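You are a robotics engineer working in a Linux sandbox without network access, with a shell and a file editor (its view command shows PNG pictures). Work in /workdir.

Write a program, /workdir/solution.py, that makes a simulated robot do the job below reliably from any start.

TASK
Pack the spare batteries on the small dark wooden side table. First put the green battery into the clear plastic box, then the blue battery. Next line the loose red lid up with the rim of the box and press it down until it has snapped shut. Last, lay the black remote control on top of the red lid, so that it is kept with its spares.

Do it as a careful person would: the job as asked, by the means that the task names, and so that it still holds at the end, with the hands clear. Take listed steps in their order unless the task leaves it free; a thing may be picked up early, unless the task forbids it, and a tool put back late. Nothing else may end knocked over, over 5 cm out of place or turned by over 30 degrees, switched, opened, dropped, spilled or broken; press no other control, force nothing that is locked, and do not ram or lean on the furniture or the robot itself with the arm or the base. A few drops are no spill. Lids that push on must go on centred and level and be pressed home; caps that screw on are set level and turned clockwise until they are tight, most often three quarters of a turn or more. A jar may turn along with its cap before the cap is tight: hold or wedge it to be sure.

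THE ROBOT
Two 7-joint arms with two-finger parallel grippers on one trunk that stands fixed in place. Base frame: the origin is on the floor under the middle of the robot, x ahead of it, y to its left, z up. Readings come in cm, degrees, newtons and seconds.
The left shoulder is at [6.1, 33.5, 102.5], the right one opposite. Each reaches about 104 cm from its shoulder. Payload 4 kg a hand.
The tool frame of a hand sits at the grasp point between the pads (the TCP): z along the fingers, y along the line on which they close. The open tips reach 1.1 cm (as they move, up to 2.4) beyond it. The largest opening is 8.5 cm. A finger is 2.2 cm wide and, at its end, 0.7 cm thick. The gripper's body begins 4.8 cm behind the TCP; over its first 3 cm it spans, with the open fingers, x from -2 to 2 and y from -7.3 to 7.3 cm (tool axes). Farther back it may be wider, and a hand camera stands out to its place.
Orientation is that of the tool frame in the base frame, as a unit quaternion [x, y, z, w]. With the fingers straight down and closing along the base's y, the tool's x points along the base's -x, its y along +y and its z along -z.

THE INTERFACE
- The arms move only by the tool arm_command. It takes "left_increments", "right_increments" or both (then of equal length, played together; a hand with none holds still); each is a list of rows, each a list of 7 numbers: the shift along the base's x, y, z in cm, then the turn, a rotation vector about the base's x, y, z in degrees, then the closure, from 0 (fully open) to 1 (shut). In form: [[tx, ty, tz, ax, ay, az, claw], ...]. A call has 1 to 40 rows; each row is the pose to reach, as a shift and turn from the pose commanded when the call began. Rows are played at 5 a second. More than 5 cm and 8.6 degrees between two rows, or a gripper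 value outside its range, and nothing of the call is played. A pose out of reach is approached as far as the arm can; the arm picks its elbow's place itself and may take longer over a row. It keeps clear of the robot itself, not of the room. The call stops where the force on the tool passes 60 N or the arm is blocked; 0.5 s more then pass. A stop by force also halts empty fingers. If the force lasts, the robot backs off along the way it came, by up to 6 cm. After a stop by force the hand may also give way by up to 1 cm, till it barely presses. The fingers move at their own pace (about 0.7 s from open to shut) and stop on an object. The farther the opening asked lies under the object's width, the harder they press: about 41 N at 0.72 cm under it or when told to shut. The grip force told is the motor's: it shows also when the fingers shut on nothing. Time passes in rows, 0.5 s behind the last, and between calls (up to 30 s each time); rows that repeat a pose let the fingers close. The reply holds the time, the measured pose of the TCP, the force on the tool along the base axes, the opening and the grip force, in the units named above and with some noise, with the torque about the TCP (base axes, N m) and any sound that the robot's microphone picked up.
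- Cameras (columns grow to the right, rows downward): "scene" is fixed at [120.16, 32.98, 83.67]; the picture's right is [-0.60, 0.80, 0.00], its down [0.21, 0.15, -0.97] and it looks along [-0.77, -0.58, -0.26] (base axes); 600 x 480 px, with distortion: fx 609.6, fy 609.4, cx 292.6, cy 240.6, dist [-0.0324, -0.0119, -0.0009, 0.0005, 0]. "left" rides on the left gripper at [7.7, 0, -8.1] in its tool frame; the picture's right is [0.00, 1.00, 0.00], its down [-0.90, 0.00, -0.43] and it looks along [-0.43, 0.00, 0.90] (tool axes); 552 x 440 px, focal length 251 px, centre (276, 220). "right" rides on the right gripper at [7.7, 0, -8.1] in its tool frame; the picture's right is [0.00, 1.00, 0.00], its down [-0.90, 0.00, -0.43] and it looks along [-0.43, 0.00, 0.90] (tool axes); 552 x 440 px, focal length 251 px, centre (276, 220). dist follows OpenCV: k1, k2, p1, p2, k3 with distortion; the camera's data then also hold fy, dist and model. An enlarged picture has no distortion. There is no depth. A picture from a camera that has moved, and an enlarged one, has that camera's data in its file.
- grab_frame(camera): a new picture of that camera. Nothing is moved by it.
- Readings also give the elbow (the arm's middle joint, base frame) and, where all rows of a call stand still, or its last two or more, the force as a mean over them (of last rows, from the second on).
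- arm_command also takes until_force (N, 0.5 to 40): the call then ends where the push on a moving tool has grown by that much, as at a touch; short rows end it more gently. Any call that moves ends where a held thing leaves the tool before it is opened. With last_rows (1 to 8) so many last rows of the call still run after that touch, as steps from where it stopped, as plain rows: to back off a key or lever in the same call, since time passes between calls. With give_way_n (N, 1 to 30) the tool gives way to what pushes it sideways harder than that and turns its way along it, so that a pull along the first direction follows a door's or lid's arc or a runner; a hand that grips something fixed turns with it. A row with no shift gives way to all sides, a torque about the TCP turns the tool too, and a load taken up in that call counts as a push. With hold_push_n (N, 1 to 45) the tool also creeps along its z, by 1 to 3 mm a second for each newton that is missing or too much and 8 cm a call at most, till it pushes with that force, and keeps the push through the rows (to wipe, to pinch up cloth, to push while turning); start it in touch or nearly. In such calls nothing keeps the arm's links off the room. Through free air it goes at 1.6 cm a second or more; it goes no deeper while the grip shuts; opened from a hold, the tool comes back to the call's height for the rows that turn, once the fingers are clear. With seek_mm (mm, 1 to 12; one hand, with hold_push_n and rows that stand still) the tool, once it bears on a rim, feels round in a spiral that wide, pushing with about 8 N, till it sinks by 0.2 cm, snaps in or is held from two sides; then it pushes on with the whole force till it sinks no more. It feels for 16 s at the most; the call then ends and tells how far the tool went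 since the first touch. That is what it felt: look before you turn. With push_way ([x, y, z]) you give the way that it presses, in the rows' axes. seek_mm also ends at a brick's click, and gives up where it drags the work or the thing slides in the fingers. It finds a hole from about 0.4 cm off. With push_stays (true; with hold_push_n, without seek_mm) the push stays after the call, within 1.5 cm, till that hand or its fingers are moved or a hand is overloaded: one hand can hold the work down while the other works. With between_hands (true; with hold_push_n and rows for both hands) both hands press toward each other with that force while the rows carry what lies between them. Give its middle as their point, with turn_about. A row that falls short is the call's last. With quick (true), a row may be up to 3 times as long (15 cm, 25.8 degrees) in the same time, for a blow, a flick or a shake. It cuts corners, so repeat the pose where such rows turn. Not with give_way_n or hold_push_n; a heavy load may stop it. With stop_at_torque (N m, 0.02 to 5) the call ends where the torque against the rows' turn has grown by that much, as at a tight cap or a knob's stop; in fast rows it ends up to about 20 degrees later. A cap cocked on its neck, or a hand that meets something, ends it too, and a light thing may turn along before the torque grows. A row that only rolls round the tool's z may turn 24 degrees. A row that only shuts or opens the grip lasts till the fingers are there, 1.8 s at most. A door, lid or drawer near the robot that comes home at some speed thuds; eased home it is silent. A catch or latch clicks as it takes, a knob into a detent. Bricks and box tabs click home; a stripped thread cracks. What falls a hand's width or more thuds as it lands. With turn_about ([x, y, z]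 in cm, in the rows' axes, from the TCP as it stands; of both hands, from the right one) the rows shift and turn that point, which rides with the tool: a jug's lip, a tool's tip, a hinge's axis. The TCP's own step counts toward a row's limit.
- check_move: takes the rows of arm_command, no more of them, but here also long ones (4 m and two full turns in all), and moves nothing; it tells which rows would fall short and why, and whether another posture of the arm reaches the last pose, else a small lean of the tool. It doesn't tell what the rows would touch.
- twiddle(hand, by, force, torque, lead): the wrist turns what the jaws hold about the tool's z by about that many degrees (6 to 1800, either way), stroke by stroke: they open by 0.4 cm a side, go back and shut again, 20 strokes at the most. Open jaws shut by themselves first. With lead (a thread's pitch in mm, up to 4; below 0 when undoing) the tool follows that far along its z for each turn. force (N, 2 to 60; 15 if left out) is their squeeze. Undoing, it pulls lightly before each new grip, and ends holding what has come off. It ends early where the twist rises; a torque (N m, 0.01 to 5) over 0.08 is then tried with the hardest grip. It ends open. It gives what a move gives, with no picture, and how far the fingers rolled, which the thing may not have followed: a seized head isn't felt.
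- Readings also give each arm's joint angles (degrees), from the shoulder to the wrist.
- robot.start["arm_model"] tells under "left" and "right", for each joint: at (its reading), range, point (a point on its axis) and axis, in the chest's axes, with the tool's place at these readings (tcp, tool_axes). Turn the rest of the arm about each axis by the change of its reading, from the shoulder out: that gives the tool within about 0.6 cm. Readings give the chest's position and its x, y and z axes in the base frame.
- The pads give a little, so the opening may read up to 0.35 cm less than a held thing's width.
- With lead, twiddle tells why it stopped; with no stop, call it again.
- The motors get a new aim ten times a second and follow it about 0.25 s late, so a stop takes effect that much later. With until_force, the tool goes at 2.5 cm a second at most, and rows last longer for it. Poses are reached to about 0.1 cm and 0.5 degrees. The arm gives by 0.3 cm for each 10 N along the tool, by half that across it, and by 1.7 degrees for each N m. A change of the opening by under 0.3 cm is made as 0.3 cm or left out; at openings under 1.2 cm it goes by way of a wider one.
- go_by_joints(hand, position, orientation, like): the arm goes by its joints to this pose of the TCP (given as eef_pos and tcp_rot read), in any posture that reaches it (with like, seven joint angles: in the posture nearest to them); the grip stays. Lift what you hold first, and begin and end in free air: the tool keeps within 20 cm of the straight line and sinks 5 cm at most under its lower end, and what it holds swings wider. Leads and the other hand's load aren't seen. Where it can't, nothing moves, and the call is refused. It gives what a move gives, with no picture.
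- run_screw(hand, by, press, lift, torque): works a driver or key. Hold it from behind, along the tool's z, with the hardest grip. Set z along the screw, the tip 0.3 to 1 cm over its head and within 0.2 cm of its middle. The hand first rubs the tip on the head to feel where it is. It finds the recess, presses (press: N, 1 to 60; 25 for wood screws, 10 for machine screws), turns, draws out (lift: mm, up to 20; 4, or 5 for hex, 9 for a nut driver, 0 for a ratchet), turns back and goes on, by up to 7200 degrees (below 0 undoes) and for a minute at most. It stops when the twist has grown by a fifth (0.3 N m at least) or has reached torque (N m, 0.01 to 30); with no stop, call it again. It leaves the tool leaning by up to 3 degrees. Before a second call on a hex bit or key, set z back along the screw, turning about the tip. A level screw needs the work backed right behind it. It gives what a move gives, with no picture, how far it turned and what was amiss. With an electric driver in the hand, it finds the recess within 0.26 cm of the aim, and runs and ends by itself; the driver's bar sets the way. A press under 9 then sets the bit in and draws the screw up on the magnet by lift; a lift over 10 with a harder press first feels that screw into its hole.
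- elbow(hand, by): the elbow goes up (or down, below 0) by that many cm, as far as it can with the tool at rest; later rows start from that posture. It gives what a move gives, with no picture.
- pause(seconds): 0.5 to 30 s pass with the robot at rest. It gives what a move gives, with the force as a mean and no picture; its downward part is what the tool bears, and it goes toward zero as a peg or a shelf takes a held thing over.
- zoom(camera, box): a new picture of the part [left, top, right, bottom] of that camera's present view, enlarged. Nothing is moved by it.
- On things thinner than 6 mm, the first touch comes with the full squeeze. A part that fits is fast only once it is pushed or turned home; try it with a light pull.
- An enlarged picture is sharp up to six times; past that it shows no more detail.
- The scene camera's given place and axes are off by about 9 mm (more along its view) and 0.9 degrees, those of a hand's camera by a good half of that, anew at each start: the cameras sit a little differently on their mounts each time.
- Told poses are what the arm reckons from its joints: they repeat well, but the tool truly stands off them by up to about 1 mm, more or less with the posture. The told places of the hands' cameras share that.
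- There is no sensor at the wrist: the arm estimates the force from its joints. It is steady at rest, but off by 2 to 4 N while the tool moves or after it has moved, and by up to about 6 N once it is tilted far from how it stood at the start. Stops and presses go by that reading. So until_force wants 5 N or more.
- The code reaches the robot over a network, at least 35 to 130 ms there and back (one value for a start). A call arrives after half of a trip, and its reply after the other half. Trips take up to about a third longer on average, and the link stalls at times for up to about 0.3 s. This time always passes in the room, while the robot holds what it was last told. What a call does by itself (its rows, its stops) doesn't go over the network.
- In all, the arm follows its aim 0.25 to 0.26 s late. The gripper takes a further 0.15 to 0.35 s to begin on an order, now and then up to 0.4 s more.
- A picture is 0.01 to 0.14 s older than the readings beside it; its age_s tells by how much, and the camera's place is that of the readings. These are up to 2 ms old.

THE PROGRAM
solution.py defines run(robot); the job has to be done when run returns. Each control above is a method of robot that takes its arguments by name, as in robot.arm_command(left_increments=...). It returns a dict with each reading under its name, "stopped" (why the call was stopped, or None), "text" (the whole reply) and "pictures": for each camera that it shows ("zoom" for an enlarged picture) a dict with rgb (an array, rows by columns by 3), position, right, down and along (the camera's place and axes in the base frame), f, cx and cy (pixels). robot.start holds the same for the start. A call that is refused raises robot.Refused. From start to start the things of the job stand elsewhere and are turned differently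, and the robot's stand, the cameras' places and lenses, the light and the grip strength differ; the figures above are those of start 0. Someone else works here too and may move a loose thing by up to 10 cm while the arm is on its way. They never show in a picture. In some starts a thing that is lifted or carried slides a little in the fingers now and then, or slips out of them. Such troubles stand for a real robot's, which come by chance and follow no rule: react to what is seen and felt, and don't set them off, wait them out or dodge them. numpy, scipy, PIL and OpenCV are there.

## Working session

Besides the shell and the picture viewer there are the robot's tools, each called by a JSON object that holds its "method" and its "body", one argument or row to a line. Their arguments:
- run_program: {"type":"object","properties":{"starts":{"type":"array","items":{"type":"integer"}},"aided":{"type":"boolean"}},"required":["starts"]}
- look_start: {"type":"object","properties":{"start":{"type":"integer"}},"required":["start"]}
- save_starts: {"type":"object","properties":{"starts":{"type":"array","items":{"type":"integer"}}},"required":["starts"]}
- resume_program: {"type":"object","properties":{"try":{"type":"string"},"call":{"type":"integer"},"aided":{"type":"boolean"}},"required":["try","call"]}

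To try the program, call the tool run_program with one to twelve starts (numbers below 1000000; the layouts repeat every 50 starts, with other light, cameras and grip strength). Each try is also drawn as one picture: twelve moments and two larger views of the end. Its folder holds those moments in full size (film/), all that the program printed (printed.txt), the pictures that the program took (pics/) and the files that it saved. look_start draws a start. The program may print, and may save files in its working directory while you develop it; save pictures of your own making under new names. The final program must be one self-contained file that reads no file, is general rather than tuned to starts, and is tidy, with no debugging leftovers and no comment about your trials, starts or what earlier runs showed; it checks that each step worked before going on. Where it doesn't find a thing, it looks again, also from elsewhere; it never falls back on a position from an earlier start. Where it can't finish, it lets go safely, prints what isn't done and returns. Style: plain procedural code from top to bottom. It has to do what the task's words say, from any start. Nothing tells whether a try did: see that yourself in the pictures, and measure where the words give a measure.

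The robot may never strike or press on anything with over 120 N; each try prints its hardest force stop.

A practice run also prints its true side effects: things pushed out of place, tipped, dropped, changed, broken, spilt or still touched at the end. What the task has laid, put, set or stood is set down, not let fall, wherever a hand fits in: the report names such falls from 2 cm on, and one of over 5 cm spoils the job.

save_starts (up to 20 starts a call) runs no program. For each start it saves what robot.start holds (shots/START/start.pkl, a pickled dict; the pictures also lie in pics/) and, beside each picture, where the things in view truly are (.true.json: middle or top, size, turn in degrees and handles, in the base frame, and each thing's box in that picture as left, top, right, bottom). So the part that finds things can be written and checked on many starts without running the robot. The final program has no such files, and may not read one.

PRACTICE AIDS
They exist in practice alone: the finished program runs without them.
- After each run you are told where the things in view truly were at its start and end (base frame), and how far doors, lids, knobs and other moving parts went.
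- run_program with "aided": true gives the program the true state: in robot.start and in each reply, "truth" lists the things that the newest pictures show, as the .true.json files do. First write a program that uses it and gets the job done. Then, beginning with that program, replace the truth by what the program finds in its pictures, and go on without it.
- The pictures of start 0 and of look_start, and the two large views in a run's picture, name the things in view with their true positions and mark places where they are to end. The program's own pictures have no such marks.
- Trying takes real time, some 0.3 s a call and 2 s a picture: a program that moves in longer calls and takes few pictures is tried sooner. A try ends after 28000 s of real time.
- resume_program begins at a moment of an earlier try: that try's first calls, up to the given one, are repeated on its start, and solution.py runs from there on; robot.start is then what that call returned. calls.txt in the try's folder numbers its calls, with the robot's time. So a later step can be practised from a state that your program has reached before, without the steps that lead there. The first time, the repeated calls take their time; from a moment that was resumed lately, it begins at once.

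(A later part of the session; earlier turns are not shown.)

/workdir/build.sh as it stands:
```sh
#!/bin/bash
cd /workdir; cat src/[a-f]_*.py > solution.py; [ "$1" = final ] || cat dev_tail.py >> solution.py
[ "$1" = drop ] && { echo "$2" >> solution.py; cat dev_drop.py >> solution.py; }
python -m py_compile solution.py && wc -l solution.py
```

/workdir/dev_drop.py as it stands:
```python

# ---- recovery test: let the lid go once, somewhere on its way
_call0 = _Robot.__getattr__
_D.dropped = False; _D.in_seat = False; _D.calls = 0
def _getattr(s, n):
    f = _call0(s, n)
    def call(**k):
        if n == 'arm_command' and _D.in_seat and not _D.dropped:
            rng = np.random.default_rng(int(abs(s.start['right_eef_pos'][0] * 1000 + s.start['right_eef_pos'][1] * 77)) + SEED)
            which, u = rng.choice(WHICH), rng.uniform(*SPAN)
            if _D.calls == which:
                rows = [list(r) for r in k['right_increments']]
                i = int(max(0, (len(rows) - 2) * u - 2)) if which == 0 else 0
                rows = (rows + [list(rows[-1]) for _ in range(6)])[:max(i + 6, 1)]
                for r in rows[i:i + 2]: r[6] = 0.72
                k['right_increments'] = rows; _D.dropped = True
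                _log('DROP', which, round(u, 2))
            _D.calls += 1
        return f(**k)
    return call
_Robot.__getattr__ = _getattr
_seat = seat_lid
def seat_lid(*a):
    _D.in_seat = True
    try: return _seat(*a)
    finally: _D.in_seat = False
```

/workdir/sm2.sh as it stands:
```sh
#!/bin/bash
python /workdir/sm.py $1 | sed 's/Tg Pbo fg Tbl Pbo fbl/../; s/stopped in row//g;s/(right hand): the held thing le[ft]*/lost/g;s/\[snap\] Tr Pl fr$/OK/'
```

{"method": "run_program", "body": {
  "starts": [40,41,42,43,44,45,46,47,48,49]
}}

```text
start 40: the program ran to its end; ended at 174 s after 107 calls; force stops 0; side effects: none; picture: runs/038_start40/film.png
truly, at the start (base frame, cm): rechargeable battery middle [64.2, -4.5, 47.7], turned 174.0 degrees; food box middle [71.7, -26.1, 50.0], turned -46.0 degrees; rechargeable battery middle [57.9, -29.0, 47.7], turned -12.0 degrees; disc player remote middle [49.6, -4.0, 47.9], turned -1.0 degrees; lid middle [49.5, -26.1, 48.3], turned -90.0 degrees; disc player remote stop button middle [50.7, 0.2, 49.0], slid to -0.0 (shut 0.0, open 0.2); disc player remote eject button middle [48.6, 2.6, 49.0], slid to -0.0 (shut 0.0, open 0.2); disc player remote play button middle [48.5, 0.2, 49.0], slid to -0.0 (shut 0.0, open 0.2); coaster middle [72.0, -9.1, 47.2], turned -90.0 degrees
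truly, at the end (base frame, cm): rechargeable battery middle [73.8, -28.5, 48.1], turned 135.0 degrees; food box middle [71.3, -26.4, 50.0], turned -46.0 degrees; rechargeable battery middle [69.1, -23.9, 48.1], turned -47.0 degrees; disc player remote middle [71.1, -26.4, 54.7], turned 44.0 degrees; lid middle [71.3, -26.4, 52.9], turned -46.0 degrees; disc player remote play button middle [67.4, -24.2, 55.8], slid to -0.0 (shut 0.0, open 0.2); disc player remote eject button middle [65.7, -22.4, 55.8], slid to -0.0 (shut 0.0, open 0.2); disc player remote stop button middle [69.0, -22.6, 55.8], slid to -0.0 (shut 0.0, open 0.2); coaster middle [72.0, -9.1, 47.2], turned -90.0 degrees
truly, parts that move: disc player remote stop button slides from 0 (shut) to 2 (open) mm: -0 at the start, -0 to -0 on the way, -0 at the end; disc player remote eject button slides from 0 (shut) to 2 (open) mm: -0 at the start, -0 to -0 on the way, -0 at the end; disc player remote play button slides from 0 (shut) to 2 (open) mm: -0 at the start, -0 to -0 on the way, -0 at the end
Done: both batteries are in the shut box and the remote lies on its lid.

start 41: the program ran to its end; ended at 182 s after 104 calls; force stops 0; side effects: none; picture: runs/038_start41/film.png
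truly, at the start (base frame, cm): rechargeable battery middle [68.8, 4.0, 47.7], turned 0.0 degrees; food box middle [72.2, -21.0, 50.0], turned -74.0 degrees; rechargeable battery middle [60.4, -2.8, 47.7], turned 52.0 degrees; disc player remote middle [57.3, 3.0, 47.9], turned -90.0 degrees; lid middle [53.8, -15.0, 48.8], turned -90.0 degrees; disc player remote play button middle [61.5, 4.1, 49.0], slid to -0.0 (shut 0.0, open 0.2); disc player remote stop button middle [61.5, 1.9, 49.0], slid to -0.0 (shut 0.0, open 0.2); disc player remote eject button middle [63.9, 4.1, 49.0], slid to -0.0 (shut 0.0, open 0.2); coaster middle [76.3, 2.0, 47.2], turned -90.0 degrees
truly, at the end (base frame, cm): rechargeable battery middle [73.4, -19.2, 48.1], turned 19.0 degrees; food box middle [72.4, -21.0, 50.0], turned -73.0 degrees; rechargeable battery middle [73.2, -24.3, 48.1], turned 107.0 degrees; disc player remote middle [72.4, -20.9, 54.7], turned -164.0 degrees; lid middle [72.4, -21.0, 52.9], turned -73.0 degrees; disc player remote play button middle [74.6, -24.6, 55.8], slid to -0.0 (shut 0.0, open 0.2); disc player remote stop button middle [72.5, -25.2, 55.8], slid to -0.0 (shut 0.0, open 0.2); disc player remote eject button middle [75.3, -26.9, 55.8], slid to -0.0 (shut 0.0, open 0.2); coaster middle [76.3, 2.0, 47.2], turned -90.0 degrees
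truly, parts that move: disc player remote play button slides from 0 (shut) to 2 (open) mm: -0 at the start, -0 to -0 on the way, -0 at the end; disc player remote stop button slides from 0 (shut) to 2 (open) mm: -0 at the start, -0 to -0 on the way, -0 at the end; disc player remote eject button slides from 0 (shut) to 2 (open) mm: -0 at the start, -0 to -0 on the way, -0 at the end
Done: both batteries are in the shut box and the remote lies on its lid.

start 42: the program ran to its end; ended at 200 s after 122 calls; force stops 0; side effects: none; picture: runs/038_start42/film.png
truly, at the start (base frame, cm): rechargeable battery middle [77.3, 7.7, 47.7], turned 88.0 degrees; food box middle [71.9, -19.7, 50.0], turned -77.0 degrees; rechargeable battery middle [66.0, -7.7, 47.7], turned -90.0 degrees; disc player remote middle [60.2, 3.5, 47.9], turned -110.0 degrees; lid middle [54.5, -19.8, 48.3], turned -90.0 degrees; disc player remote play button middle [64.5, 3.1, 49.0], slid to -0.0 (shut 0.0, open 0.2); disc player remote eject button middle [66.8, 2.3, 49.0], slid to -0.0 (shut 0.0, open 0.2); disc player remote stop button middle [63.8, 1.0, 49.0], slid to -0.0 (shut 0.0, open 0.2); grey cushion middle [22.1, -48.0, 52.3]; coaster middle [77.0, -2.7, 47.2], turned -90.0 degrees
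truly, at the end (base frame, cm): rechargeable battery middle [71.5, -16.5, 48.1], turned 106.0 degrees; food box middle [72.3, -19.6, 50.0], turned -76.0 degrees; rechargeable battery middle [73.0, -22.8, 48.1], turned -77.0 degrees; disc player remote middle [72.4, -19.5, 54.7], turned -166.0 degrees; lid middle [72.3, -19.6, 52.9], turned -76.0 degrees; disc player remote play button middle [74.5, -23.3, 55.8], slid to -0.0 (shut 0.0, open 0.2); disc player remote stop button middle [72.4, -23.9, 55.8], slid to -0.0 (shut 0.0, open 0.2); disc player remote eject button middle [75.1, -25.7, 55.8], slid to -0.0 (shut 0.0, open 0.2); coaster middle [77.0, -2.7, 47.2], turned -90.0 degrees
truly, parts that move: disc player remote play button slides from 0 (shut) to 2 (open) mm: -0 at the start, -0 to -0 on the way, -0 at the end; disc player remote eject button slides from 0 (shut) to 2 (open) mm: -0 at the start, -0 to -0 on the way, -0 at the end; disc player remote stop button slides from 0 (shut) to 2 (open) mm: -0 at the start, -0 to -0 on the way, -0 at the end
Done: both batteries are in the shut box and the remote lies on its lid.

start 43: the program ran to its end; ended at 175 s after 104 calls; force stops 0; side effects: none; picture: runs/038_start43/film.png
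truly, at the start (base frame, cm): rechargeable battery middle [72.0, 4.0, 47.7], turned 0.0 degrees; food box middle [73.8, -14.2, 50.0], turned -72.0 degrees; rechargeable battery middle [66.5, -1.6, 47.7], turned 130.0 degrees; disc player remote middle [54.0, 3.5, 47.9], turned 46.0 degrees; lid middle [57.0, -15.0, 48.8], turned -90.0 degrees; disc player remote stop button middle [51.7, 7.2, 49.0], slid to -0.0 (shut 0.0, open 0.2); disc player remote eject button middle [48.5, 7.3, 49.0], slid to -0.0 (shut 0.0, open 0.2); disc player remote play button middle [50.2, 5.6, 49.0], slid to -0.0 (shut 0.0, open 0.2); coaster middle [79.5, 2.0, 47.2], turned -90.0 degrees; grey cushion middle [22.1, -48.0, 52.3]
truly, at the end (base frame, cm): rechargeable battery middle [75.2, -17.3, 48.1], turned -73.0 degrees; food box middle [74.2, -14.1, 50.0], turned -72.0 degrees; rechargeable battery middle [73.4, -11.0, 48.1], turned 109.0 degrees; disc player remote middle [74.2, -13.9, 54.7], turned 19.0 degrees; lid middle [74.2, -14.1, 52.9], turned -72.0 degrees; disc player remote stop button middle [73.9, -9.6, 55.8], slid to -0.0 (shut 0.0, open 0.2); disc player remote eject button middle [71.1, -8.0, 55.8], slid to -0.0 (shut 0.0, open 0.2); disc player remote play button middle [71.8, -10.3, 55.8], slid to -0.0 (shut 0.0, open 0.2); coaster middle [79.5, 2.0, 47.2], turned -90.0 degrees
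truly, parts that move: disc player remote stop button slides from 0 (shut) to 2 (open) mm: -0 at the start, -0 to -0 on the way, -0 at the end; disc player remote eject button slides from 0 (shut) to 2 (open) mm: -0 at the start, -0 to -0 on the way, -0 at the end; disc player remote play button slides from 0 (shut) to 2 (open) mm: -0 at the start, -0 to -0 on the way, -0 at the end
Done: both batteries are in the shut box and the remote lies on its lid.

start 44: the program ran to its end; ended at 226 s after 138 calls; force stops 0; side effects: none; picture: runs/038_start44/film.png
truly, at the start (base frame, cm): rechargeable battery middle [65.5, -0.1, 47.7], turned 45.0 degrees; food box middle [73.5, -21.9, 50.0], turned -102.0 degrees; rechargeable battery middle [63.3, -9.0, 47.7], turned 24.0 degrees; disc player remote middle [57.5, -2.4, 47.9], turned 1.0 degrees; lid middle [54.5, -23.0, 48.8], turned -90.0 degrees; disc player remote eject button middle [56.3, 4.2, 49.0], slid to -0.0 (shut 0.0, open 0.2); disc player remote play button middle [56.3, 1.8, 49.0], slid to -0.0 (shut 0.0, open 0.2); disc player remote stop button middle [58.5, 1.8, 49.0], slid to -0.0 (shut 0.0, open 0.2); grey cushion middle [22.1, -53.0, 52.3]; coaster middle [77.0, -6.0, 47.2], turned -90.0 degrees
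truly, at the end (base frame, cm): rechargeable battery middle [75.4, -19.2, 48.1], turned 78.0 degrees; food box middle [74.5, -22.4, 50.0], turned -102.0 degrees; rechargeable battery middle [76.3, -25.5, 48.1], turned -161.0 degrees; disc player remote middle [74.5, -22.4, 54.7], turned -11.0 degrees; lid middle [74.5, -22.4, 52.9], turned -102.0 degrees; disc player remote stop button middle [76.4, -18.5, 55.8], slid to -0.0 (shut 0.0, open 0.2); disc player remote eject button middle [74.7, -15.7, 55.8], slid to -0.0 (shut 0.0, open 0.2); disc player remote play button middle [74.2, -18.1, 55.8], slid to -0.0 (shut 0.0, open 0.2); coaster middle [77.0, -6.0, 47.2], turned -90.0 degrees
truly, parts that move: disc player remote eject button slides from 0 (shut) to 2 (open) mm: -0 at the start, -0 to -0 on the way, -0 at the end; disc player remote play button slides from 0 (shut) to 2 (open) mm: -0 at the start, -0 to -0 on the way, -0 at the end; disc player remote stop button slides from 0 (shut) to 2 (open) mm: -0 at the start, -0 to -0 on the way, -0 at the end
Done: both batteries are in the shut box and the remote lies on its lid.

start 45: the program ran to its end; ended at 176 s after 104 calls; force stops 0; side effects: none; picture: runs/038_start45/film.png
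truly, at the start (base frame, cm): rechargeable battery middle [74.7, 6.1, 47.7], turned 22.0 degrees; food box middle [77.2, -19.3, 50.0], turned -78.0 degrees; rechargeable battery middle [67.0, -8.6, 47.7], turned 120.0 degrees; disc player remote middle [56.1, 1.9, 47.9], turned -86.0 degrees; lid middle [54.5, -19.6, 48.3], turned -90.0 degrees; disc player remote play button middle [60.2, 3.3, 49.0], slid to -0.0 (shut 0.0, open 0.2); disc player remote eject button middle [62.6, 3.4, 49.0], slid to -0.0 (shut 0.0, open 0.2); grey cushion middle [22.1, -48.0, 52.3]; disc player remote stop button middle [60.4, 1.1, 49.0], slid to -0.0 (shut 0.0, open 0.2)
truly, at the end (base frame, cm): rechargeable battery middle [78.8, -17.4, 48.1], turned 15.0 degrees; food box middle [77.8, -19.2, 50.0], turned -78.0 degrees; rechargeable battery middle [77.0, -17.8, 48.1], turned -167.0 degrees; disc player remote middle [77.9, -19.1, 54.7], turned -168.0 degrees; lid middle [77.8, -19.2, 52.9], turned -78.0 degrees; disc player remote play button middle [79.8, -23.0, 55.8], slid to -0.0 (shut 0.0, open 0.2); disc player remote stop button middle [77.7, -23.4, 55.8], slid to -0.0 (shut 0.0, open 0.2); disc player remote eject button middle [80.3, -25.3, 55.8], slid to -0.0 (shut 0.0, open 0.2); coaster middle [77.0, -2.6, 47.2], turned -90.0 degrees
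truly, parts that move: disc player remote play button slides from 0 (shut) to 2 (open) mm: -0 at the start, -0 to -0 on the way, -0 at the end; disc player remote eject button slides from 0 (shut) to 2 (open) mm: -0 at the start, -0 to -0 on the way, -0 at the end; disc player remote stop button slides from 0 (shut) to 2 (open) mm: -0 at the start, -0 to -0 on the way, -0 at the end
Done: both batteries are in the shut box and the remote lies on its lid.

start 46: the program ran to its end; ended at 233 s after 136 calls; force stops 0; side effects: none; picture: runs/038_start46/film.png
truly, at the start (base frame, cm): rechargeable battery middle [84.8, 6.8, 47.7], turned -102.0 degrees; food box middle [81.6, -15.3, 50.0], turned -158.0 degrees; rechargeable battery middle [71.0, -5.8, 47.7], turned -90.0 degrees; disc player remote middle [61.3, 2.1, 47.9], turned -16.0 degrees; lid middle [59.5, -17.8, 48.8], turned -90.0 degrees; disc player remote eject button middle [62.1, 8.7, 49.0], slid to -0.0 (shut 0.0, open 0.2); disc player remote play button middle [61.4, 6.4, 49.0], slid to -0.0 (shut 0.0, open 0.2); disc player remote stop button middle [63.5, 5.8, 49.0], slid to -0.0 (shut 0.0, open 0.2)
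truly, at the end (base frame, cm): rechargeable battery middle [79.9, -16.6, 48.1], turned -152.0 degrees; food box middle [82.0, -16.0, 50.0], turned -156.0 degrees; rechargeable battery middle [77.4, -18.4, 48.1], turned -148.0 degrees; disc player remote middle [82.2, -16.0, 54.7], turned -55.0 degrees; lid middle [82.0, -16.0, 52.9], turned -156.0 degrees; disc player remote play button middle [84.9, -12.7, 55.8], slid to -0.0 (shut 0.0, open 0.2); disc player remote stop button middle [86.2, -14.4, 55.8], slid to -0.0 (shut 0.0, open 0.2); disc player remote eject button middle [86.9, -11.3, 55.8], slid to -0.0 (shut 0.0, open 0.2); coaster middle [82.0, -0.8, 47.2], turned -90.0 degrees
truly, parts that move: disc player remote eject button slides from 0 (shut) to 2 (open) mm: -0 at the start, -0 to -0 on the way, -0 at the end; disc player remote play button slides from 0 (shut) to 2 (open) mm: -0 at the start, -0 to -0 on the way, -0 at the end; disc player remote stop button slides from 0 (shut) to 2 (open) mm: -0 at the start, -0 to -0 on the way, -0 at the end
Done: both batteries are in the shut box and the remote lies on its lid.

start 47: the program ran to its end; ended at 183 s after 104 calls; force stops 0; side effects: none; picture: runs/038_start47/film.png
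truly, at the start (base frame, cm): rechargeable battery middle [73.2, 4.0, 47.7], turned 0.0 degrees; food box middle [77.0, -22.4, 50.0], turned 12.0 degrees; rechargeable battery middle [70.3, -5.9, 47.7], turned -123.0 degrees; disc player remote middle [61.7, 3.0, 47.9], turned -90.0 degrees; lid middle [58.2, -15.0, 48.8], turned -90.0 degrees; grey cushion middle [22.1, -48.0, 52.3]; disc player remote play button middle [65.9, 4.1, 49.0], slid to -0.0 (shut 0.0, open 0.2); disc player remote eject button middle [68.3, 4.1, 49.0], slid to -0.0 (shut 0.0, open 0.2); disc player remote stop button middle [65.9, 1.9, 49.0], slid to -0.0 (shut 0.0, open 0.2)
truly, at the end (base frame, cm): rechargeable battery middle [78.8, -20.8, 48.1], turned -79.0 degrees; food box middle [77.0, -22.9, 50.0], turned 12.0 degrees; rechargeable battery middle [79.0, -25.1, 48.1], turned -180.0 degrees; disc player remote middle [77.0, -22.9, 54.7], turned -78.0 degrees; lid middle [77.0, -22.9, 52.9], turned -168.0 degrees; disc player remote play button middle [80.9, -21.0, 55.8], slid to -0.0 (shut 0.0, open 0.2); disc player remote stop button middle [81.3, -23.2, 55.8], slid to -0.0 (shut 0.0, open 0.2); disc player remote eject button middle [83.2, -20.5, 55.8], slid to -0.0 (shut 0.0, open 0.2); coaster middle [80.7, 2.0, 47.2], turned -90.0 degrees
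truly, parts that move: disc player remote play button slides from 0 (shut) to 2 (open) mm: -0 at the start, -0 to -0 on the way, -0 at the end; disc player remote eject button slides from 0 (shut) to 2 (open) mm: -0 at the start, -0 to -0 on the way, -0 at the end; disc player remote stop button slides from 0 (shut) to 2 (open) mm: -0 at the start, -0 to -0 on the way, -0 at the end
Done: both batteries are in the shut box and the remote lies on its lid.

start 48: the program ran to its end; ended at 172 s after 106 calls; force stops 0; side effects: none; picture: runs/038_start48/film.png
truly, at the start (base frame, cm): rechargeable battery middle [67.0, 2.7, 47.7], turned 80.0 degrees; food box middle [77.3, -21.9, 50.0], turned -72.0 degrees; rechargeable battery middle [64.8, -13.2, 47.7], turned -151.0 degrees; disc player remote middle [54.5, -1.4, 47.9], turned 50.0 degrees; lid middle [54.5, -22.7, 48.8], turned -90.0 degrees; disc player remote stop button middle [52.0, 2.1, 49.0], slid to -0.0 (shut 0.0, open 0.2); disc player remote play button middle [50.6, 0.4, 49.0], slid to -0.0 (shut 0.0, open 0.2); disc player remote eject button middle [48.7, 2.0, 49.0], slid to -0.0 (shut 0.0, open 0.2); coaster middle [77.0, -5.7, 47.2], turned -90.0 degrees
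truly, at the end (base frame, cm): rechargeable battery middle [78.8, -24.8, 48.1], turned 105.0 degrees; food box middle [77.7, -21.4, 50.0], turned -73.0 degrees; rechargeable battery middle [76.7, -18.4, 48.1], turned -71.0 degrees; disc player remote middle [77.7, -21.3, 54.7], turned 17.0 degrees; lid middle [77.7, -21.4, 52.9], turned -73.0 degrees; disc player remote stop button middle [77.5, -16.9, 55.8], slid to -0.0 (shut 0.0, open 0.2); disc player remote eject button middle [74.7, -15.2, 55.8], slid to -0.0 (shut 0.0, open 0.2); disc player remote play button middle [75.4, -17.5, 55.8], slid to -0.0 (shut 0.0, open 0.2); coaster middle [77.0, -5.7, 47.2], turned -90.0 degrees
truly, parts that move: disc player remote stop button slides from 0 (shut) to 2 (open) mm: -0 at the start, -0 to -0 on the way, -0 at the end; disc player remote play button slides from 0 (shut) to 2 (open) mm: -0 at the start, -0 to -0 on the way, -0 at the end; disc player remote eject button slides from 0 (shut) to 2 (open) mm: -0 at the start, -0 to -0 on the way, -0 at the end
Done: both batteries are in the shut box and the remote lies on its lid.

start 49: the program ran to its end; ended at 259 s after 151 calls; force stops 0; side effects: none; picture: runs/038_start49/film.png
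truly, at the start (base frame, cm): rechargeable battery middle [86.6, 6.7, 47.7], turned -93.0 degrees; food box middle [78.9, -23.6, 50.0], turned -177.0 degrees; rechargeable battery middle [72.5, -8.0, 47.7], turned -91.0 degrees; disc player remote middle [58.2, 2.9, 47.9], turned 151.0 degrees; lid middle [59.5, -18.4, 48.8], turned -90.0 degrees; disc player remote stop button middle [55.2, -0.3, 49.0], slid to -0.0 (shut 0.0, open 0.2); disc player remote play button middle [57.1, -1.3, 49.0], slid to -0.0 (shut 0.0, open 0.2); disc player remote eject button middle [56.0, -3.4, 49.0], slid to -0.0 (shut 0.0, open 0.2)
truly, at the end (base frame, cm): rechargeable battery middle [81.5, -24.2, 48.1], turned 2.0 degrees; food box middle [78.9, -24.2, 50.0], turned -177.0 degrees; rechargeable battery middle [78.2, -25.1, 48.1], turned -168.0 degrees; disc player remote middle [79.0, -24.1, 54.7], turned 94.0 degrees; lid middle [78.9, -24.2, 52.9], turned -177.0 degrees; disc player remote stop button middle [74.8, -23.3, 55.8], slid to -0.0 (shut 0.0, open 0.2); disc player remote play button middle [74.9, -25.5, 55.8], slid to -0.0 (shut 0.0, open 0.2); disc player remote eject button middle [72.5, -25.7, 55.8], slid to -0.0 (shut 0.0, open 0.2); coaster middle [82.0, -1.4, 47.2], turned -90.0 degrees
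truly, parts that move: disc player remote stop button slides from 0 (shut) to 2 (open) mm: -0 at the start, -0 to -0 on the way, -0 at the end; disc player remote play button slides from 0 (shut) to 2 (open) mm: -0 at the start, -0 to -0 on the way, -0 at the end; disc player remote eject button slides from 0 (shut) to 2 (open) mm: -0 at the start, -0 to -0 on the way, -0 at the end
Done: both batteries are in the shut box and the remote lies on its lid.
```

```bash
cd /workdir && cat > q.py <<'E'
import cv2,numpy as np,glob,os
def sheet(s,out,skip=5):
    fs=[f for f in sorted(glob.glob(f'runs/038_start{s}/pics/*.png')) if not os.path.basename(f).startswith('000')][skip:]
    ims=[]
    for f in fs:
        im=cv2.resize(cv2.imread(f),(276,220),interpolation=cv2.INTER_AREA); cv2.putText(im,f'{s}:'+os.path.basename(f)[:5],(4,16),0,.55,(0,255,0),2); ims.append(im)
    while len(ims)%6: ims.append(ims[0]*0)
    cv2.imwrite(out,np.vstack([np.hstack(ims[i:i+6]) for i in range(0,len(ims),6)]))
for s in (42,44,46,49): sheet(s,f'pics/s{s}.png')
for s in range(40,50):
    L=[l.split()[-1] for l in open(f'runs/038_start{s}/calls.txt') if l.strip()]
    import itertools
    print(s,' '.join({'arm_command':'%d','grab_frame':'P%.0s','go_by_joints':'J%.0s'}[k]%len(list(g)) for k,g in itertools.groupby(L)))
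E
python q.py
```

```text
40 1 J 1 P 1 P 1 P 1 P 1 P 1 P 7 P 6 P 1 P 1 P 7 P 6 P 1 P 1 P 1 P 1 P 7 P 11 P 1 P 1 P 9 P 7 P 6 P 1 P
41 1 J 1 P 1 P 1 P 1 P 1 P 1 P 7 P 6 P 1 P 1 P 7 P 6 P 1 P 1 P 1 P 1 P 7 P 8 P 1 P 1 P 9 P 7 P 6 P 1 P
42 1 J 1 P 1 P 1 P 1 P 1 P 1 P 7 P 6 P 1 P 1 P 7 P 6 P 1 P 1 P 1 P 1 P 7 P 5 P 1 P 1 P 7 P 8 P 1 P 1 P 9 P 7 P 6 P 1 P
43 1 J 1 P 1 P 1 P 1 P 1 P 1 P 7 P 6 P 1 P 1 P 7 P 6 P 1 P 1 P 1 P 1 P 7 P 8 P 1 P 1 P 9 P 7 P 6 P 1 P
44 1 J 1 P 1 P 1 P 1 P 1 P 1 P 7 P 6 P 1 P 1 P 7 P 6 P 1 P 1 P 1 P 1 P 7 P 9 P 1 P 6 P 1 P 1 P 9 P 7 P 1 P 1 P 7 P 1 P 1 P 7 P 6 P 1 P
45 1 J 1 P 1 P 1 P 1 P 1 P 1 P 7 P 6 P 1 P 1 P 7 P 6 P 1 P 1 P 1 P 1 P 7 P 9 P 1 P 1 P 8 P 7 P 6 P 1 P
46 1 J 1 P 1 P 1 P 1 P 1 P 2 J 1 P 1 P 1 P 1 P 1 P 1 P 15 P 1 P 1 P 7 P 6 P 1 P 1 P 7 P 6 P 1 P 1 P 1 P 1 P 7 P 8 P 1 P 1 P 8 P 7 P 6 P 1 P
47 1 J 1 P 1 P 1 P 1 P 1 P 1 P 7 P 6 P 1 P 1 P 7 P 6 P 1 P 1 P 1 P 1 P 7 P 8 P 1 P 1 P 9 P 7 P 6 P 1 P
48 1 J 1 P 1 P 1 P 1 P 1 P 1 P 7 P 6 P 1 P 1 P 7 P 6 P 1 P 1 P 1 P 1 P 7 P 10 P 1 P 1 P 9 P 7 P 6 P 1 P
49 1 J 1 P 1 P 1 P 1 P 1 P 2 J 1 P 1 P 1 P 1 P 1 P 1 P 15 P 1 P 1 P 7 P 6 P 1 P 1 P 7 P 6 P 1 P 1 P 1 P 1 P 7 P 10 P 1 P 1 P 9 P 7 P 1 P 1 P 7 P 6 P 1 P
```

View /workdir/pics/s44.png

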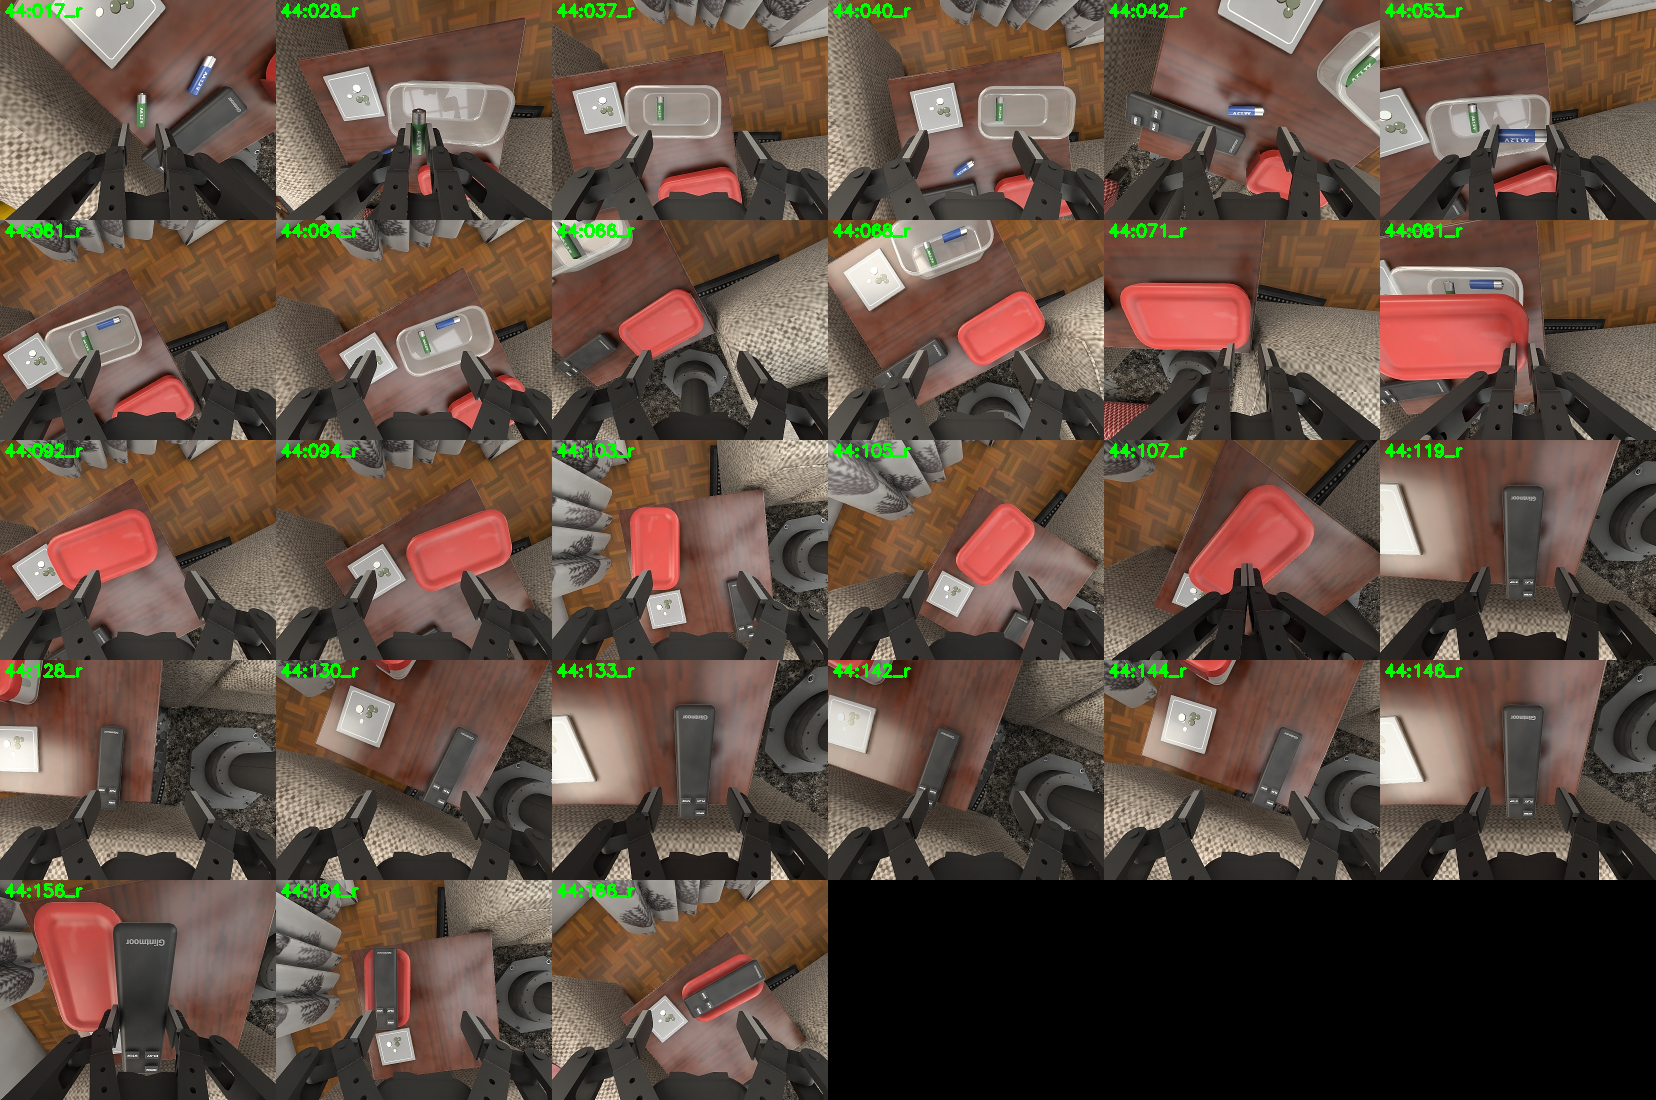

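View /workdir/pics/s42.png

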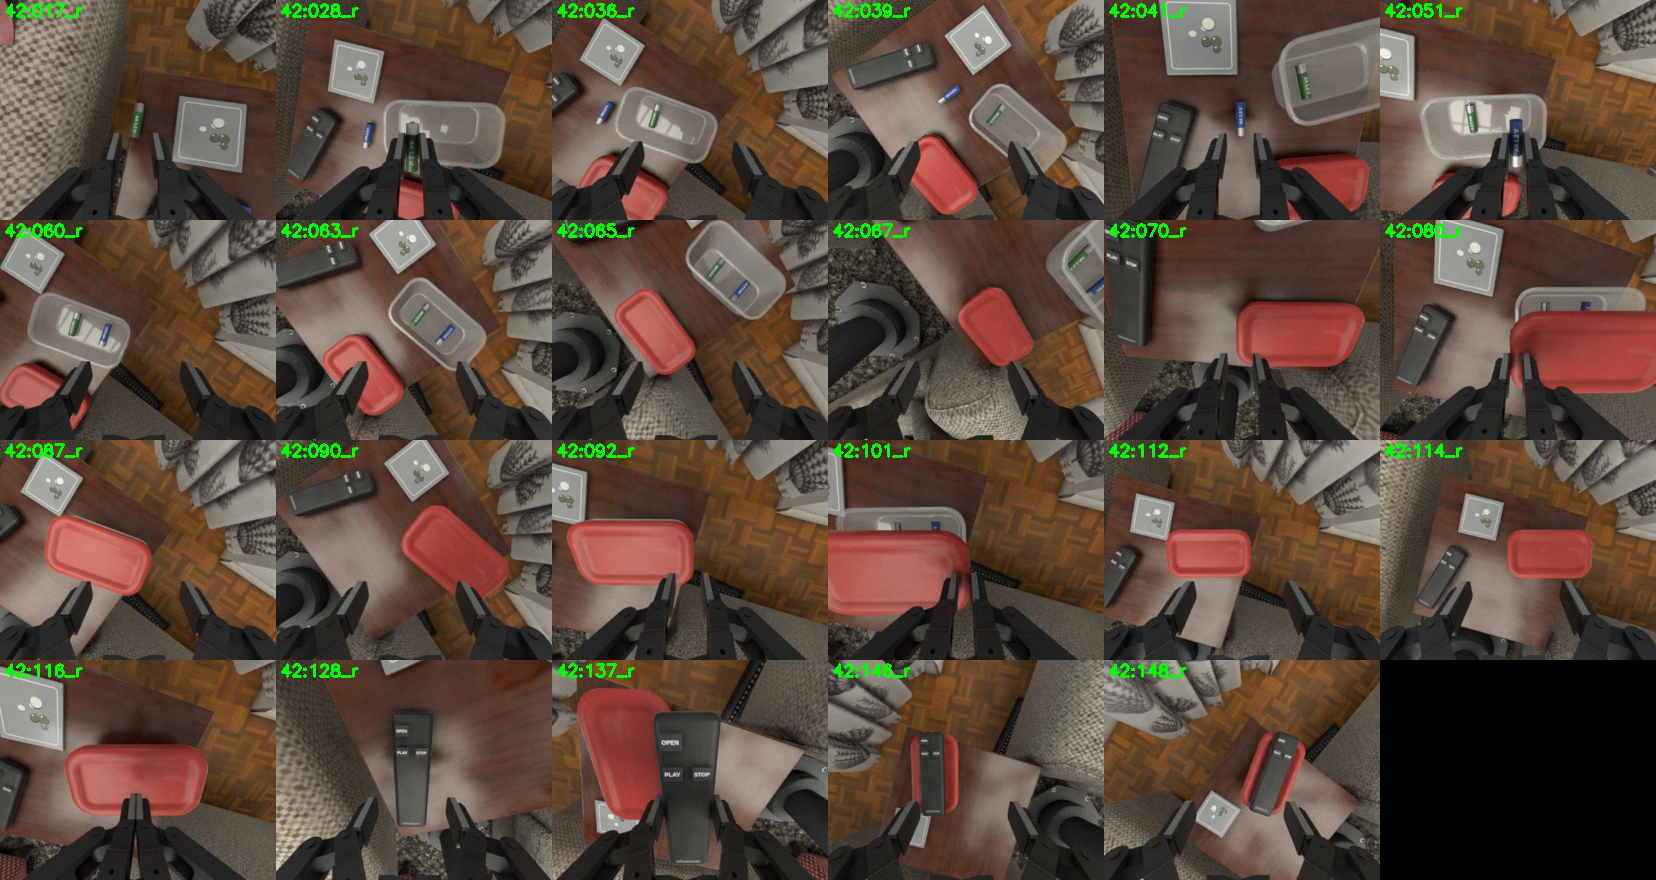

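View /workdir/runs/038_start49/film.png

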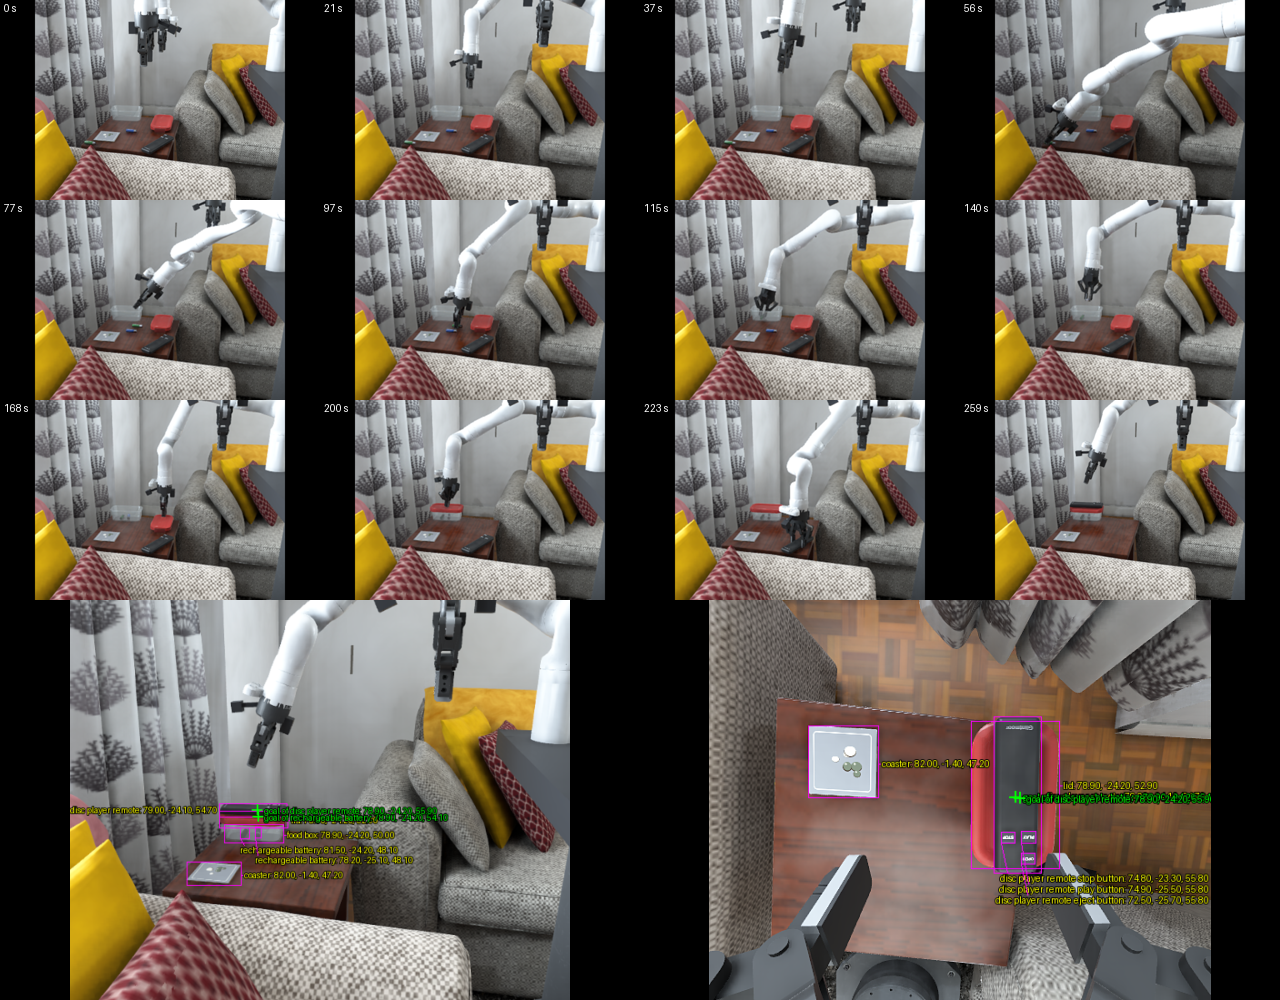

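```bash
cd /workdir && ./build.sh
```

```text
1292 solution.py
```

{"method": "run_program", "body": {
  "starts": [42,44,49],
  "aided": true
}}

```text
start 42: the program ran to its end; ended at 177 s after 104 calls; force stops 0; side effects: none; picture: runs/039_start42/film.png
truly, at the start (base frame, cm): rechargeable battery middle [77.3, 7.7, 47.7], turned 88.0 degrees; food box middle [71.9, -19.7, 50.0], turned -77.0 degrees; rechargeable battery middle [66.0, -7.7, 47.7], turned -90.0 degrees; disc player remote middle [60.2, 3.5, 47.9], turned -110.0 degrees; lid middle [54.5, -19.8, 48.3], turned -90.0 degrees; disc player remote play button middle [64.5, 3.1, 49.0], slid to -0.0 (shut 0.0, open 0.2); disc player remote eject button middle [66.8, 2.3, 49.0], slid to -0.0 (shut 0.0, open 0.2); disc player remote stop button middle [63.8, 1.0, 49.0], slid to -0.0 (shut 0.0, open 0.2); grey cushion middle [22.1, -48.0, 52.3]; coaster middle [77.0, -2.7, 47.2], turned -90.0 degrees
truly, at the end (base frame, cm): rechargeable battery middle [71.7, -16.5, 48.1], turned 106.0 degrees; food box middle [72.3, -19.6, 50.0], turned -77.0 degrees; rechargeable battery middle [73.1, -22.8, 48.1], turned -77.0 degrees; disc player remote middle [72.4, -19.5, 54.7], turned -167.0 degrees; lid middle [72.3, -19.6, 52.9], turned -77.0 degrees; disc player remote play button middle [74.4, -23.4, 55.8], slid to -0.0 (shut 0.0, open 0.2); disc player remote stop button middle [72.2, -23.9, 55.8], slid to -0.0 (shut 0.0, open 0.2); disc player remote eject button middle [74.9, -25.7, 55.8], slid to -0.0 (shut 0.0, open 0.2); coaster middle [77.0, -2.7, 47.2], turned -90.0 degrees
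truly, parts that move: disc player remote play button slides from 0 (shut) to 2 (open) mm: -0 at the start, -0 to -0 on the way, -0 at the end; disc player remote eject button slides from 0 (shut) to 2 (open) mm: -0 at the start, -0 to -0 on the way, -0 at the end; disc player remote stop button slides from 0 (shut) to 2 (open) mm: -0 at the start, -0 to -0 on the way, -0 at the end
Done: both batteries are in the shut box and the remote lies on its lid.

start 44: the program ran to its end; ended at 174 s after 104 calls; force stops 0; side effects: none; picture: runs/039_start44/film.png
truly, at the start (base frame, cm): rechargeable battery middle [65.5, -0.1, 47.7], turned 45.0 degrees; food box middle [73.5, -21.9, 50.0], turned -102.0 degrees; rechargeable battery middle [63.3, -9.0, 47.7], turned 24.0 degrees; disc player remote middle [57.5, -2.4, 47.9], turned 1.0 degrees; lid middle [54.5, -23.0, 48.8], turned -90.0 degrees; disc player remote eject button middle [56.3, 4.2, 49.0], slid to -0.0 (shut 0.0, open 0.2); disc player remote play button middle [56.3, 1.8, 49.0], slid to -0.0 (shut 0.0, open 0.2); disc player remote stop button middle [58.5, 1.8, 49.0], slid to -0.0 (shut 0.0, open 0.2); grey cushion middle [22.1, -53.0, 52.3]; coaster middle [77.0, -6.0, 47.2], turned -90.0 degrees
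truly, at the end (base frame, cm): rechargeable battery middle [75.0, -18.9, 48.1], turned 77.0 degrees; food box middle [74.0, -22.0, 50.0], turned -102.0 degrees; rechargeable battery middle [73.7, -25.3, 48.1], turned 76.0 degrees; disc player remote middle [74.0, -21.8, 54.7], turned -11.0 degrees; lid middle [74.0, -22.0, 52.9], turned -102.0 degrees; disc player remote eject button middle [74.2, -15.1, 55.8], slid to -0.0 (shut 0.0, open 0.2); disc player remote stop button middle [75.9, -17.9, 55.8], slid to -0.0 (shut 0.0, open 0.2); disc player remote play button middle [73.7, -17.5, 55.8], slid to -0.0 (shut 0.0, open 0.2); coaster middle [77.0, -6.0, 47.2], turned -90.0 degrees
truly, parts that move: disc player remote eject button slides from 0 (shut) to 2 (open) mm: -0 at the start, -0 to -0 on the way, -0 at the end; disc player remote play button slides from 0 (shut) to 2 (open) mm: -0 at the start, -0 to -0 on the way, -0 at the end; disc player remote stop button slides from 0 (shut) to 2 (open) mm: -0 at the start, -0 to -0 on the way, -0 at the end
Done: both batteries are in the shut box and the remote lies on its lid.

start 49: the program ran to its end; ended at 240 s after 137 calls; force stops 0; side effects: none; picture: runs/039_start49/film.png
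truly, at the start (base frame, cm): rechargeable battery middle [86.6, 6.7, 47.7], turned -93.0 degrees; food box middle [78.9, -23.6, 50.0], turned -177.0 degrees; rechargeable battery middle [72.5, -8.0, 47.7], turned -91.0 degrees; disc player remote middle [58.2, 2.9, 47.9], turned 151.0 degrees; lid middle [59.5, -18.4, 48.8], turned -90.0 degrees; disc player remote stop button middle [55.2, -0.3, 49.0], slid to -0.0 (shut 0.0, open 0.2); disc player remote play button middle [57.1, -1.3, 49.0], slid to -0.0 (shut 0.0, open 0.2); disc player remote eject button middle [56.0, -3.4, 49.0], slid to -0.0 (shut 0.0, open 0.2)
truly, at the end (base frame, cm): rechargeable battery middle [81.9, -23.1, 48.1], turned 1.0 degrees; food box middle [79.2, -23.2, 50.0], turned -178.0 degrees; rechargeable battery middle [78.6, -23.2, 48.1], turned 2.0 degrees; disc player remote middle [79.2, -23.1, 54.7], turned 93.0 degrees; lid middle [79.2, -23.2, 52.9], turned -178.0 degrees; disc player remote stop button middle [74.9, -22.3, 55.8], slid to -0.0 (shut 0.0, open 0.2); disc player remote play button middle [75.1, -24.5, 55.8], slid to -0.0 (shut 0.0, open 0.2); disc player remote eject button middle [72.7, -24.6, 55.8], slid to -0.0 (shut 0.0, open 0.2); coaster middle [82.0, -1.4, 47.2], turned -90.0 degrees
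truly, parts that move: disc player remote stop button slides from 0 (shut) to 2 (open) mm: -0 at the start, -0 to -0 on the way, -0 at the end; disc player remote play button slides from 0 (shut) to 2 (open) mm: -0 at the start, -0 to -0 on the way, -0 at the end; disc player remote eject button slides from 0 (shut) to 2 (open) mm: -0 at the start, -0 to -0 on the way, -0 at the end
Done: both batteries are in the shut box and the remote lies on its lid.
```

```bash
cd /workdir && ./build.sh final && cmp solution.py final_v2.py && ./sm2.sh 039 | cut -c1-300; for s in 42 44 49; do echo == $s; grep -B3 -A1 'held thing' runs/039_start$s/log.txt | cut -c1-200; done
```

```text
1226 solution.py
42 177.2 .. fl pinch seat fl press OK
44 174.1 .. fl pinch seat fl press OK
49 240.2 Tg fetch_nearerg SURVEY Tg put_on_table LEAVE fg .. fl pinch seat fl press [snap stops so far: 1] {205.1 heard: snap stops so far: 1  15 (ri} Tr Pl fr
== 42
== 44
== 49
```

```bash
cd /workdir && cat > q.py <<'E'
for s,a,b in ((44,96,128),(49,120,142),(42,65,74)):
    L=[l.split() for l in open(f'runs/038_start{s}/calls.txt') if l.strip()]
    print(s,' '.join('%s:%s'%(l[0],'P' if l[-1]=='grab_frame' else '%.1f'%(float(l[1])-float(p[1]))) for p,l in zip(L[a-2:b],L[a-1:b])))
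E
python q.py; cat > solution.py <<'E'
def run(robot):
    print(" | ".join(l for l in robot.start["text"].split("\n") if not l.strip().startswith(("left_", "chest", "right_joint", "right_elbow", "right_tcp", "right_moment"))))
E
```

```text
44 96:3.0 97:P 98:0.9 99:2.6 100:3.2 101:0.8 102:1.8 103:1.8 104:1.9 105:P 106:1.8 107:P 108:2.3 109:P 110:0.9 111:2.6 112:3.1 113:0.8 114:1.9 115:1.3 116:2.2 117:P 118:1.8 119:P 120:2.3 121:P 122:0.9 123:2.6 124:3.3 125:0.8 126:1.9 127:1.8 128:3.9
49 120:1.3 121:3.7 122:P 123:1.1 124:2.5 125:2.6 126:0.7 127:1.8 128:1.9 129:2.0 130:P 131:1.8 132:P 133:2.4 134:P 135:1.0 136:2.6 137:2.8 138:0.9 139:1.9 140:1.8 141:4.4 142:P
42 65:1.1 66:0.9 67:0.5 68:0.7 69:3.2 70:P 71:1.8 72:P 73:2.5 74:P
```

{"method": "resume_program", "body": {
  "try": "038_start44",
  "call": 103
}}

```text
start 44: the program ran to its end; ended at 172 s after 0 calls; force stops 0; side effects: none; picture: runs/040_start44/film.png
truly, at the start (base frame, cm): rechargeable battery middle [65.5, -0.1, 47.7], turned 45.0 degrees; food box middle [73.5, -21.9, 50.0], turned -102.0 degrees; rechargeable battery middle [63.3, -9.0, 47.7], turned 24.0 degrees; disc player remote middle [57.5, -2.4, 47.9], turned 1.0 degrees; lid middle [54.5, -23.0, 48.8], turned -90.0 degrees; disc player remote eject button middle [56.3, 4.2, 49.0], slid to -0.0 (shut 0.0, open 0.2); disc player remote play button middle [56.3, 1.8, 49.0], slid to -0.0 (shut 0.0, open 0.2); disc player remote stop button middle [58.5, 1.8, 49.0], slid to -0.0 (shut 0.0, open 0.2); grey cushion middle [22.1, -53.0, 52.3]; coaster middle [77.0, -6.0, 47.2], turned -90.0 degrees
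truly, at the end (base frame, cm): rechargeable battery middle [75.4, -19.2, 48.1], turned 78.0 degrees; food box middle [74.5, -22.5, 50.0], turned -102.0 degrees; rechargeable battery middle [76.3, -25.5, 48.1], turned 177.0 degrees; disc player remote middle [57.3, -2.4, 47.9], turned -4.0 degrees; lid middle [74.5, -22.5, 52.9], turned -102.0 degrees; disc player remote stop button middle [58.6, 1.7, 49.1], slid to -0.0 (shut 0.0, open 0.2); disc player remote play button middle [56.4, 1.8, 49.1], slid to -0.0 (shut 0.0, open 0.2); disc player remote eject button middle [56.6, 4.2, 49.0], slid to -0.0 (shut 0.0, open 0.2); coaster middle [77.0, -6.0, 47.2], turned -90.0 degrees
truly, parts that move: disc player remote eject button slides from 0 (shut) to 2 (open) mm: -0 at the start, -0 to -0 on the way, -0 at the end; disc player remote play button slides from 0 (shut) to 2 (open) mm: -0 at the start, -0 to -0 on the way, -0 at the end; disc player remote stop button slides from 0 (shut) to 2 (open) mm: -0 at the start, -0 to -0 on the way, -0 at the end
time: 171.6 | right_eef_pos: [57.45, -2.51, 54.64] | right_contact_force: [0.8, 0.8, -2.4] | right_width: 4.03 | right_finger_force: 0.4 | right joints allow a turn about the tool's z of: [90.0, -330.0] | stopped in row 6 (right hand): the held thing left the tool; the commanded pose is now the measured one
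```

{"method": "resume_program", "body": {
  "try": "038_start44",
  "call": 115
}}

```text
start 44: the program ran to its end; ended at 189 s after 0 calls; force stops 0; side effects: disc remote is still touched; picture: runs/041_start44/film.png
truly, at the start (base frame, cm): rechargeable battery middle [65.5, -0.1, 47.7], turned 45.0 degrees; food box middle [73.5, -21.9, 50.0], turned -102.0 degrees; rechargeable battery middle [63.3, -9.0, 47.7], turned 24.0 degrees; disc player remote middle [57.5, -2.4, 47.9], turned 1.0 degrees; lid middle [54.5, -23.0, 48.8], turned -90.0 degrees; disc player remote eject button middle [56.3, 4.2, 49.0], slid to -0.0 (shut 0.0, open 0.2); disc player remote play button middle [56.3, 1.8, 49.0], slid to -0.0 (shut 0.0, open 0.2); disc player remote stop button middle [58.5, 1.8, 49.0], slid to -0.0 (shut 0.0, open 0.2); grey cushion middle [22.1, -53.0, 52.3]; coaster middle [77.0, -6.0, 47.2], turned -90.0 degrees
truly, at the end (base frame, cm): rechargeable battery middle [75.4, -19.2, 48.1], turned 78.0 degrees; food box middle [74.5, -22.5, 50.0], turned -102.0 degrees; rechargeable battery middle [76.3, -25.5, 48.1], turned 177.0 degrees; disc player remote middle [57.2, -2.4, 53.5], turned -4.0 degrees; lid middle [74.5, -22.5, 52.9], turned -102.0 degrees; disc player remote play button middle [56.4, 1.9, 54.6], slid to -0.0 (shut 0.0, open 0.2); disc player remote stop button middle [58.6, 1.8, 54.6], slid to -0.0 (shut 0.0, open 0.2); disc player remote eject button middle [56.5, 4.3, 54.6], slid to -0.0 (shut 0.0, open 0.2); coaster middle [77.0, -6.0, 47.2], turned -90.0 degrees
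truly, parts that move: disc player remote eject button slides from 0 (shut) to 2 (open) mm: -0 at the start, -0 to -0 on the way, -0 at the end; disc player remote play button slides from 0 (shut) to 2 (open) mm: -0 at the start, -0 to -0 on the way, -0 at the end; disc player remote stop button slides from 0 (shut) to 2 (open) mm: -0 at the start, -0 to -0 on the way, -0 at the end
time: 189.0 | right_eef_pos: [57.17, -2.6, 54.8] | right_contact_force: [0.7, 0.8, -3.5] | right_width: 4.79 | right_finger_force: 40.3 | right joints allow a turn about the tool's z of: [80.0, -340.0]
```

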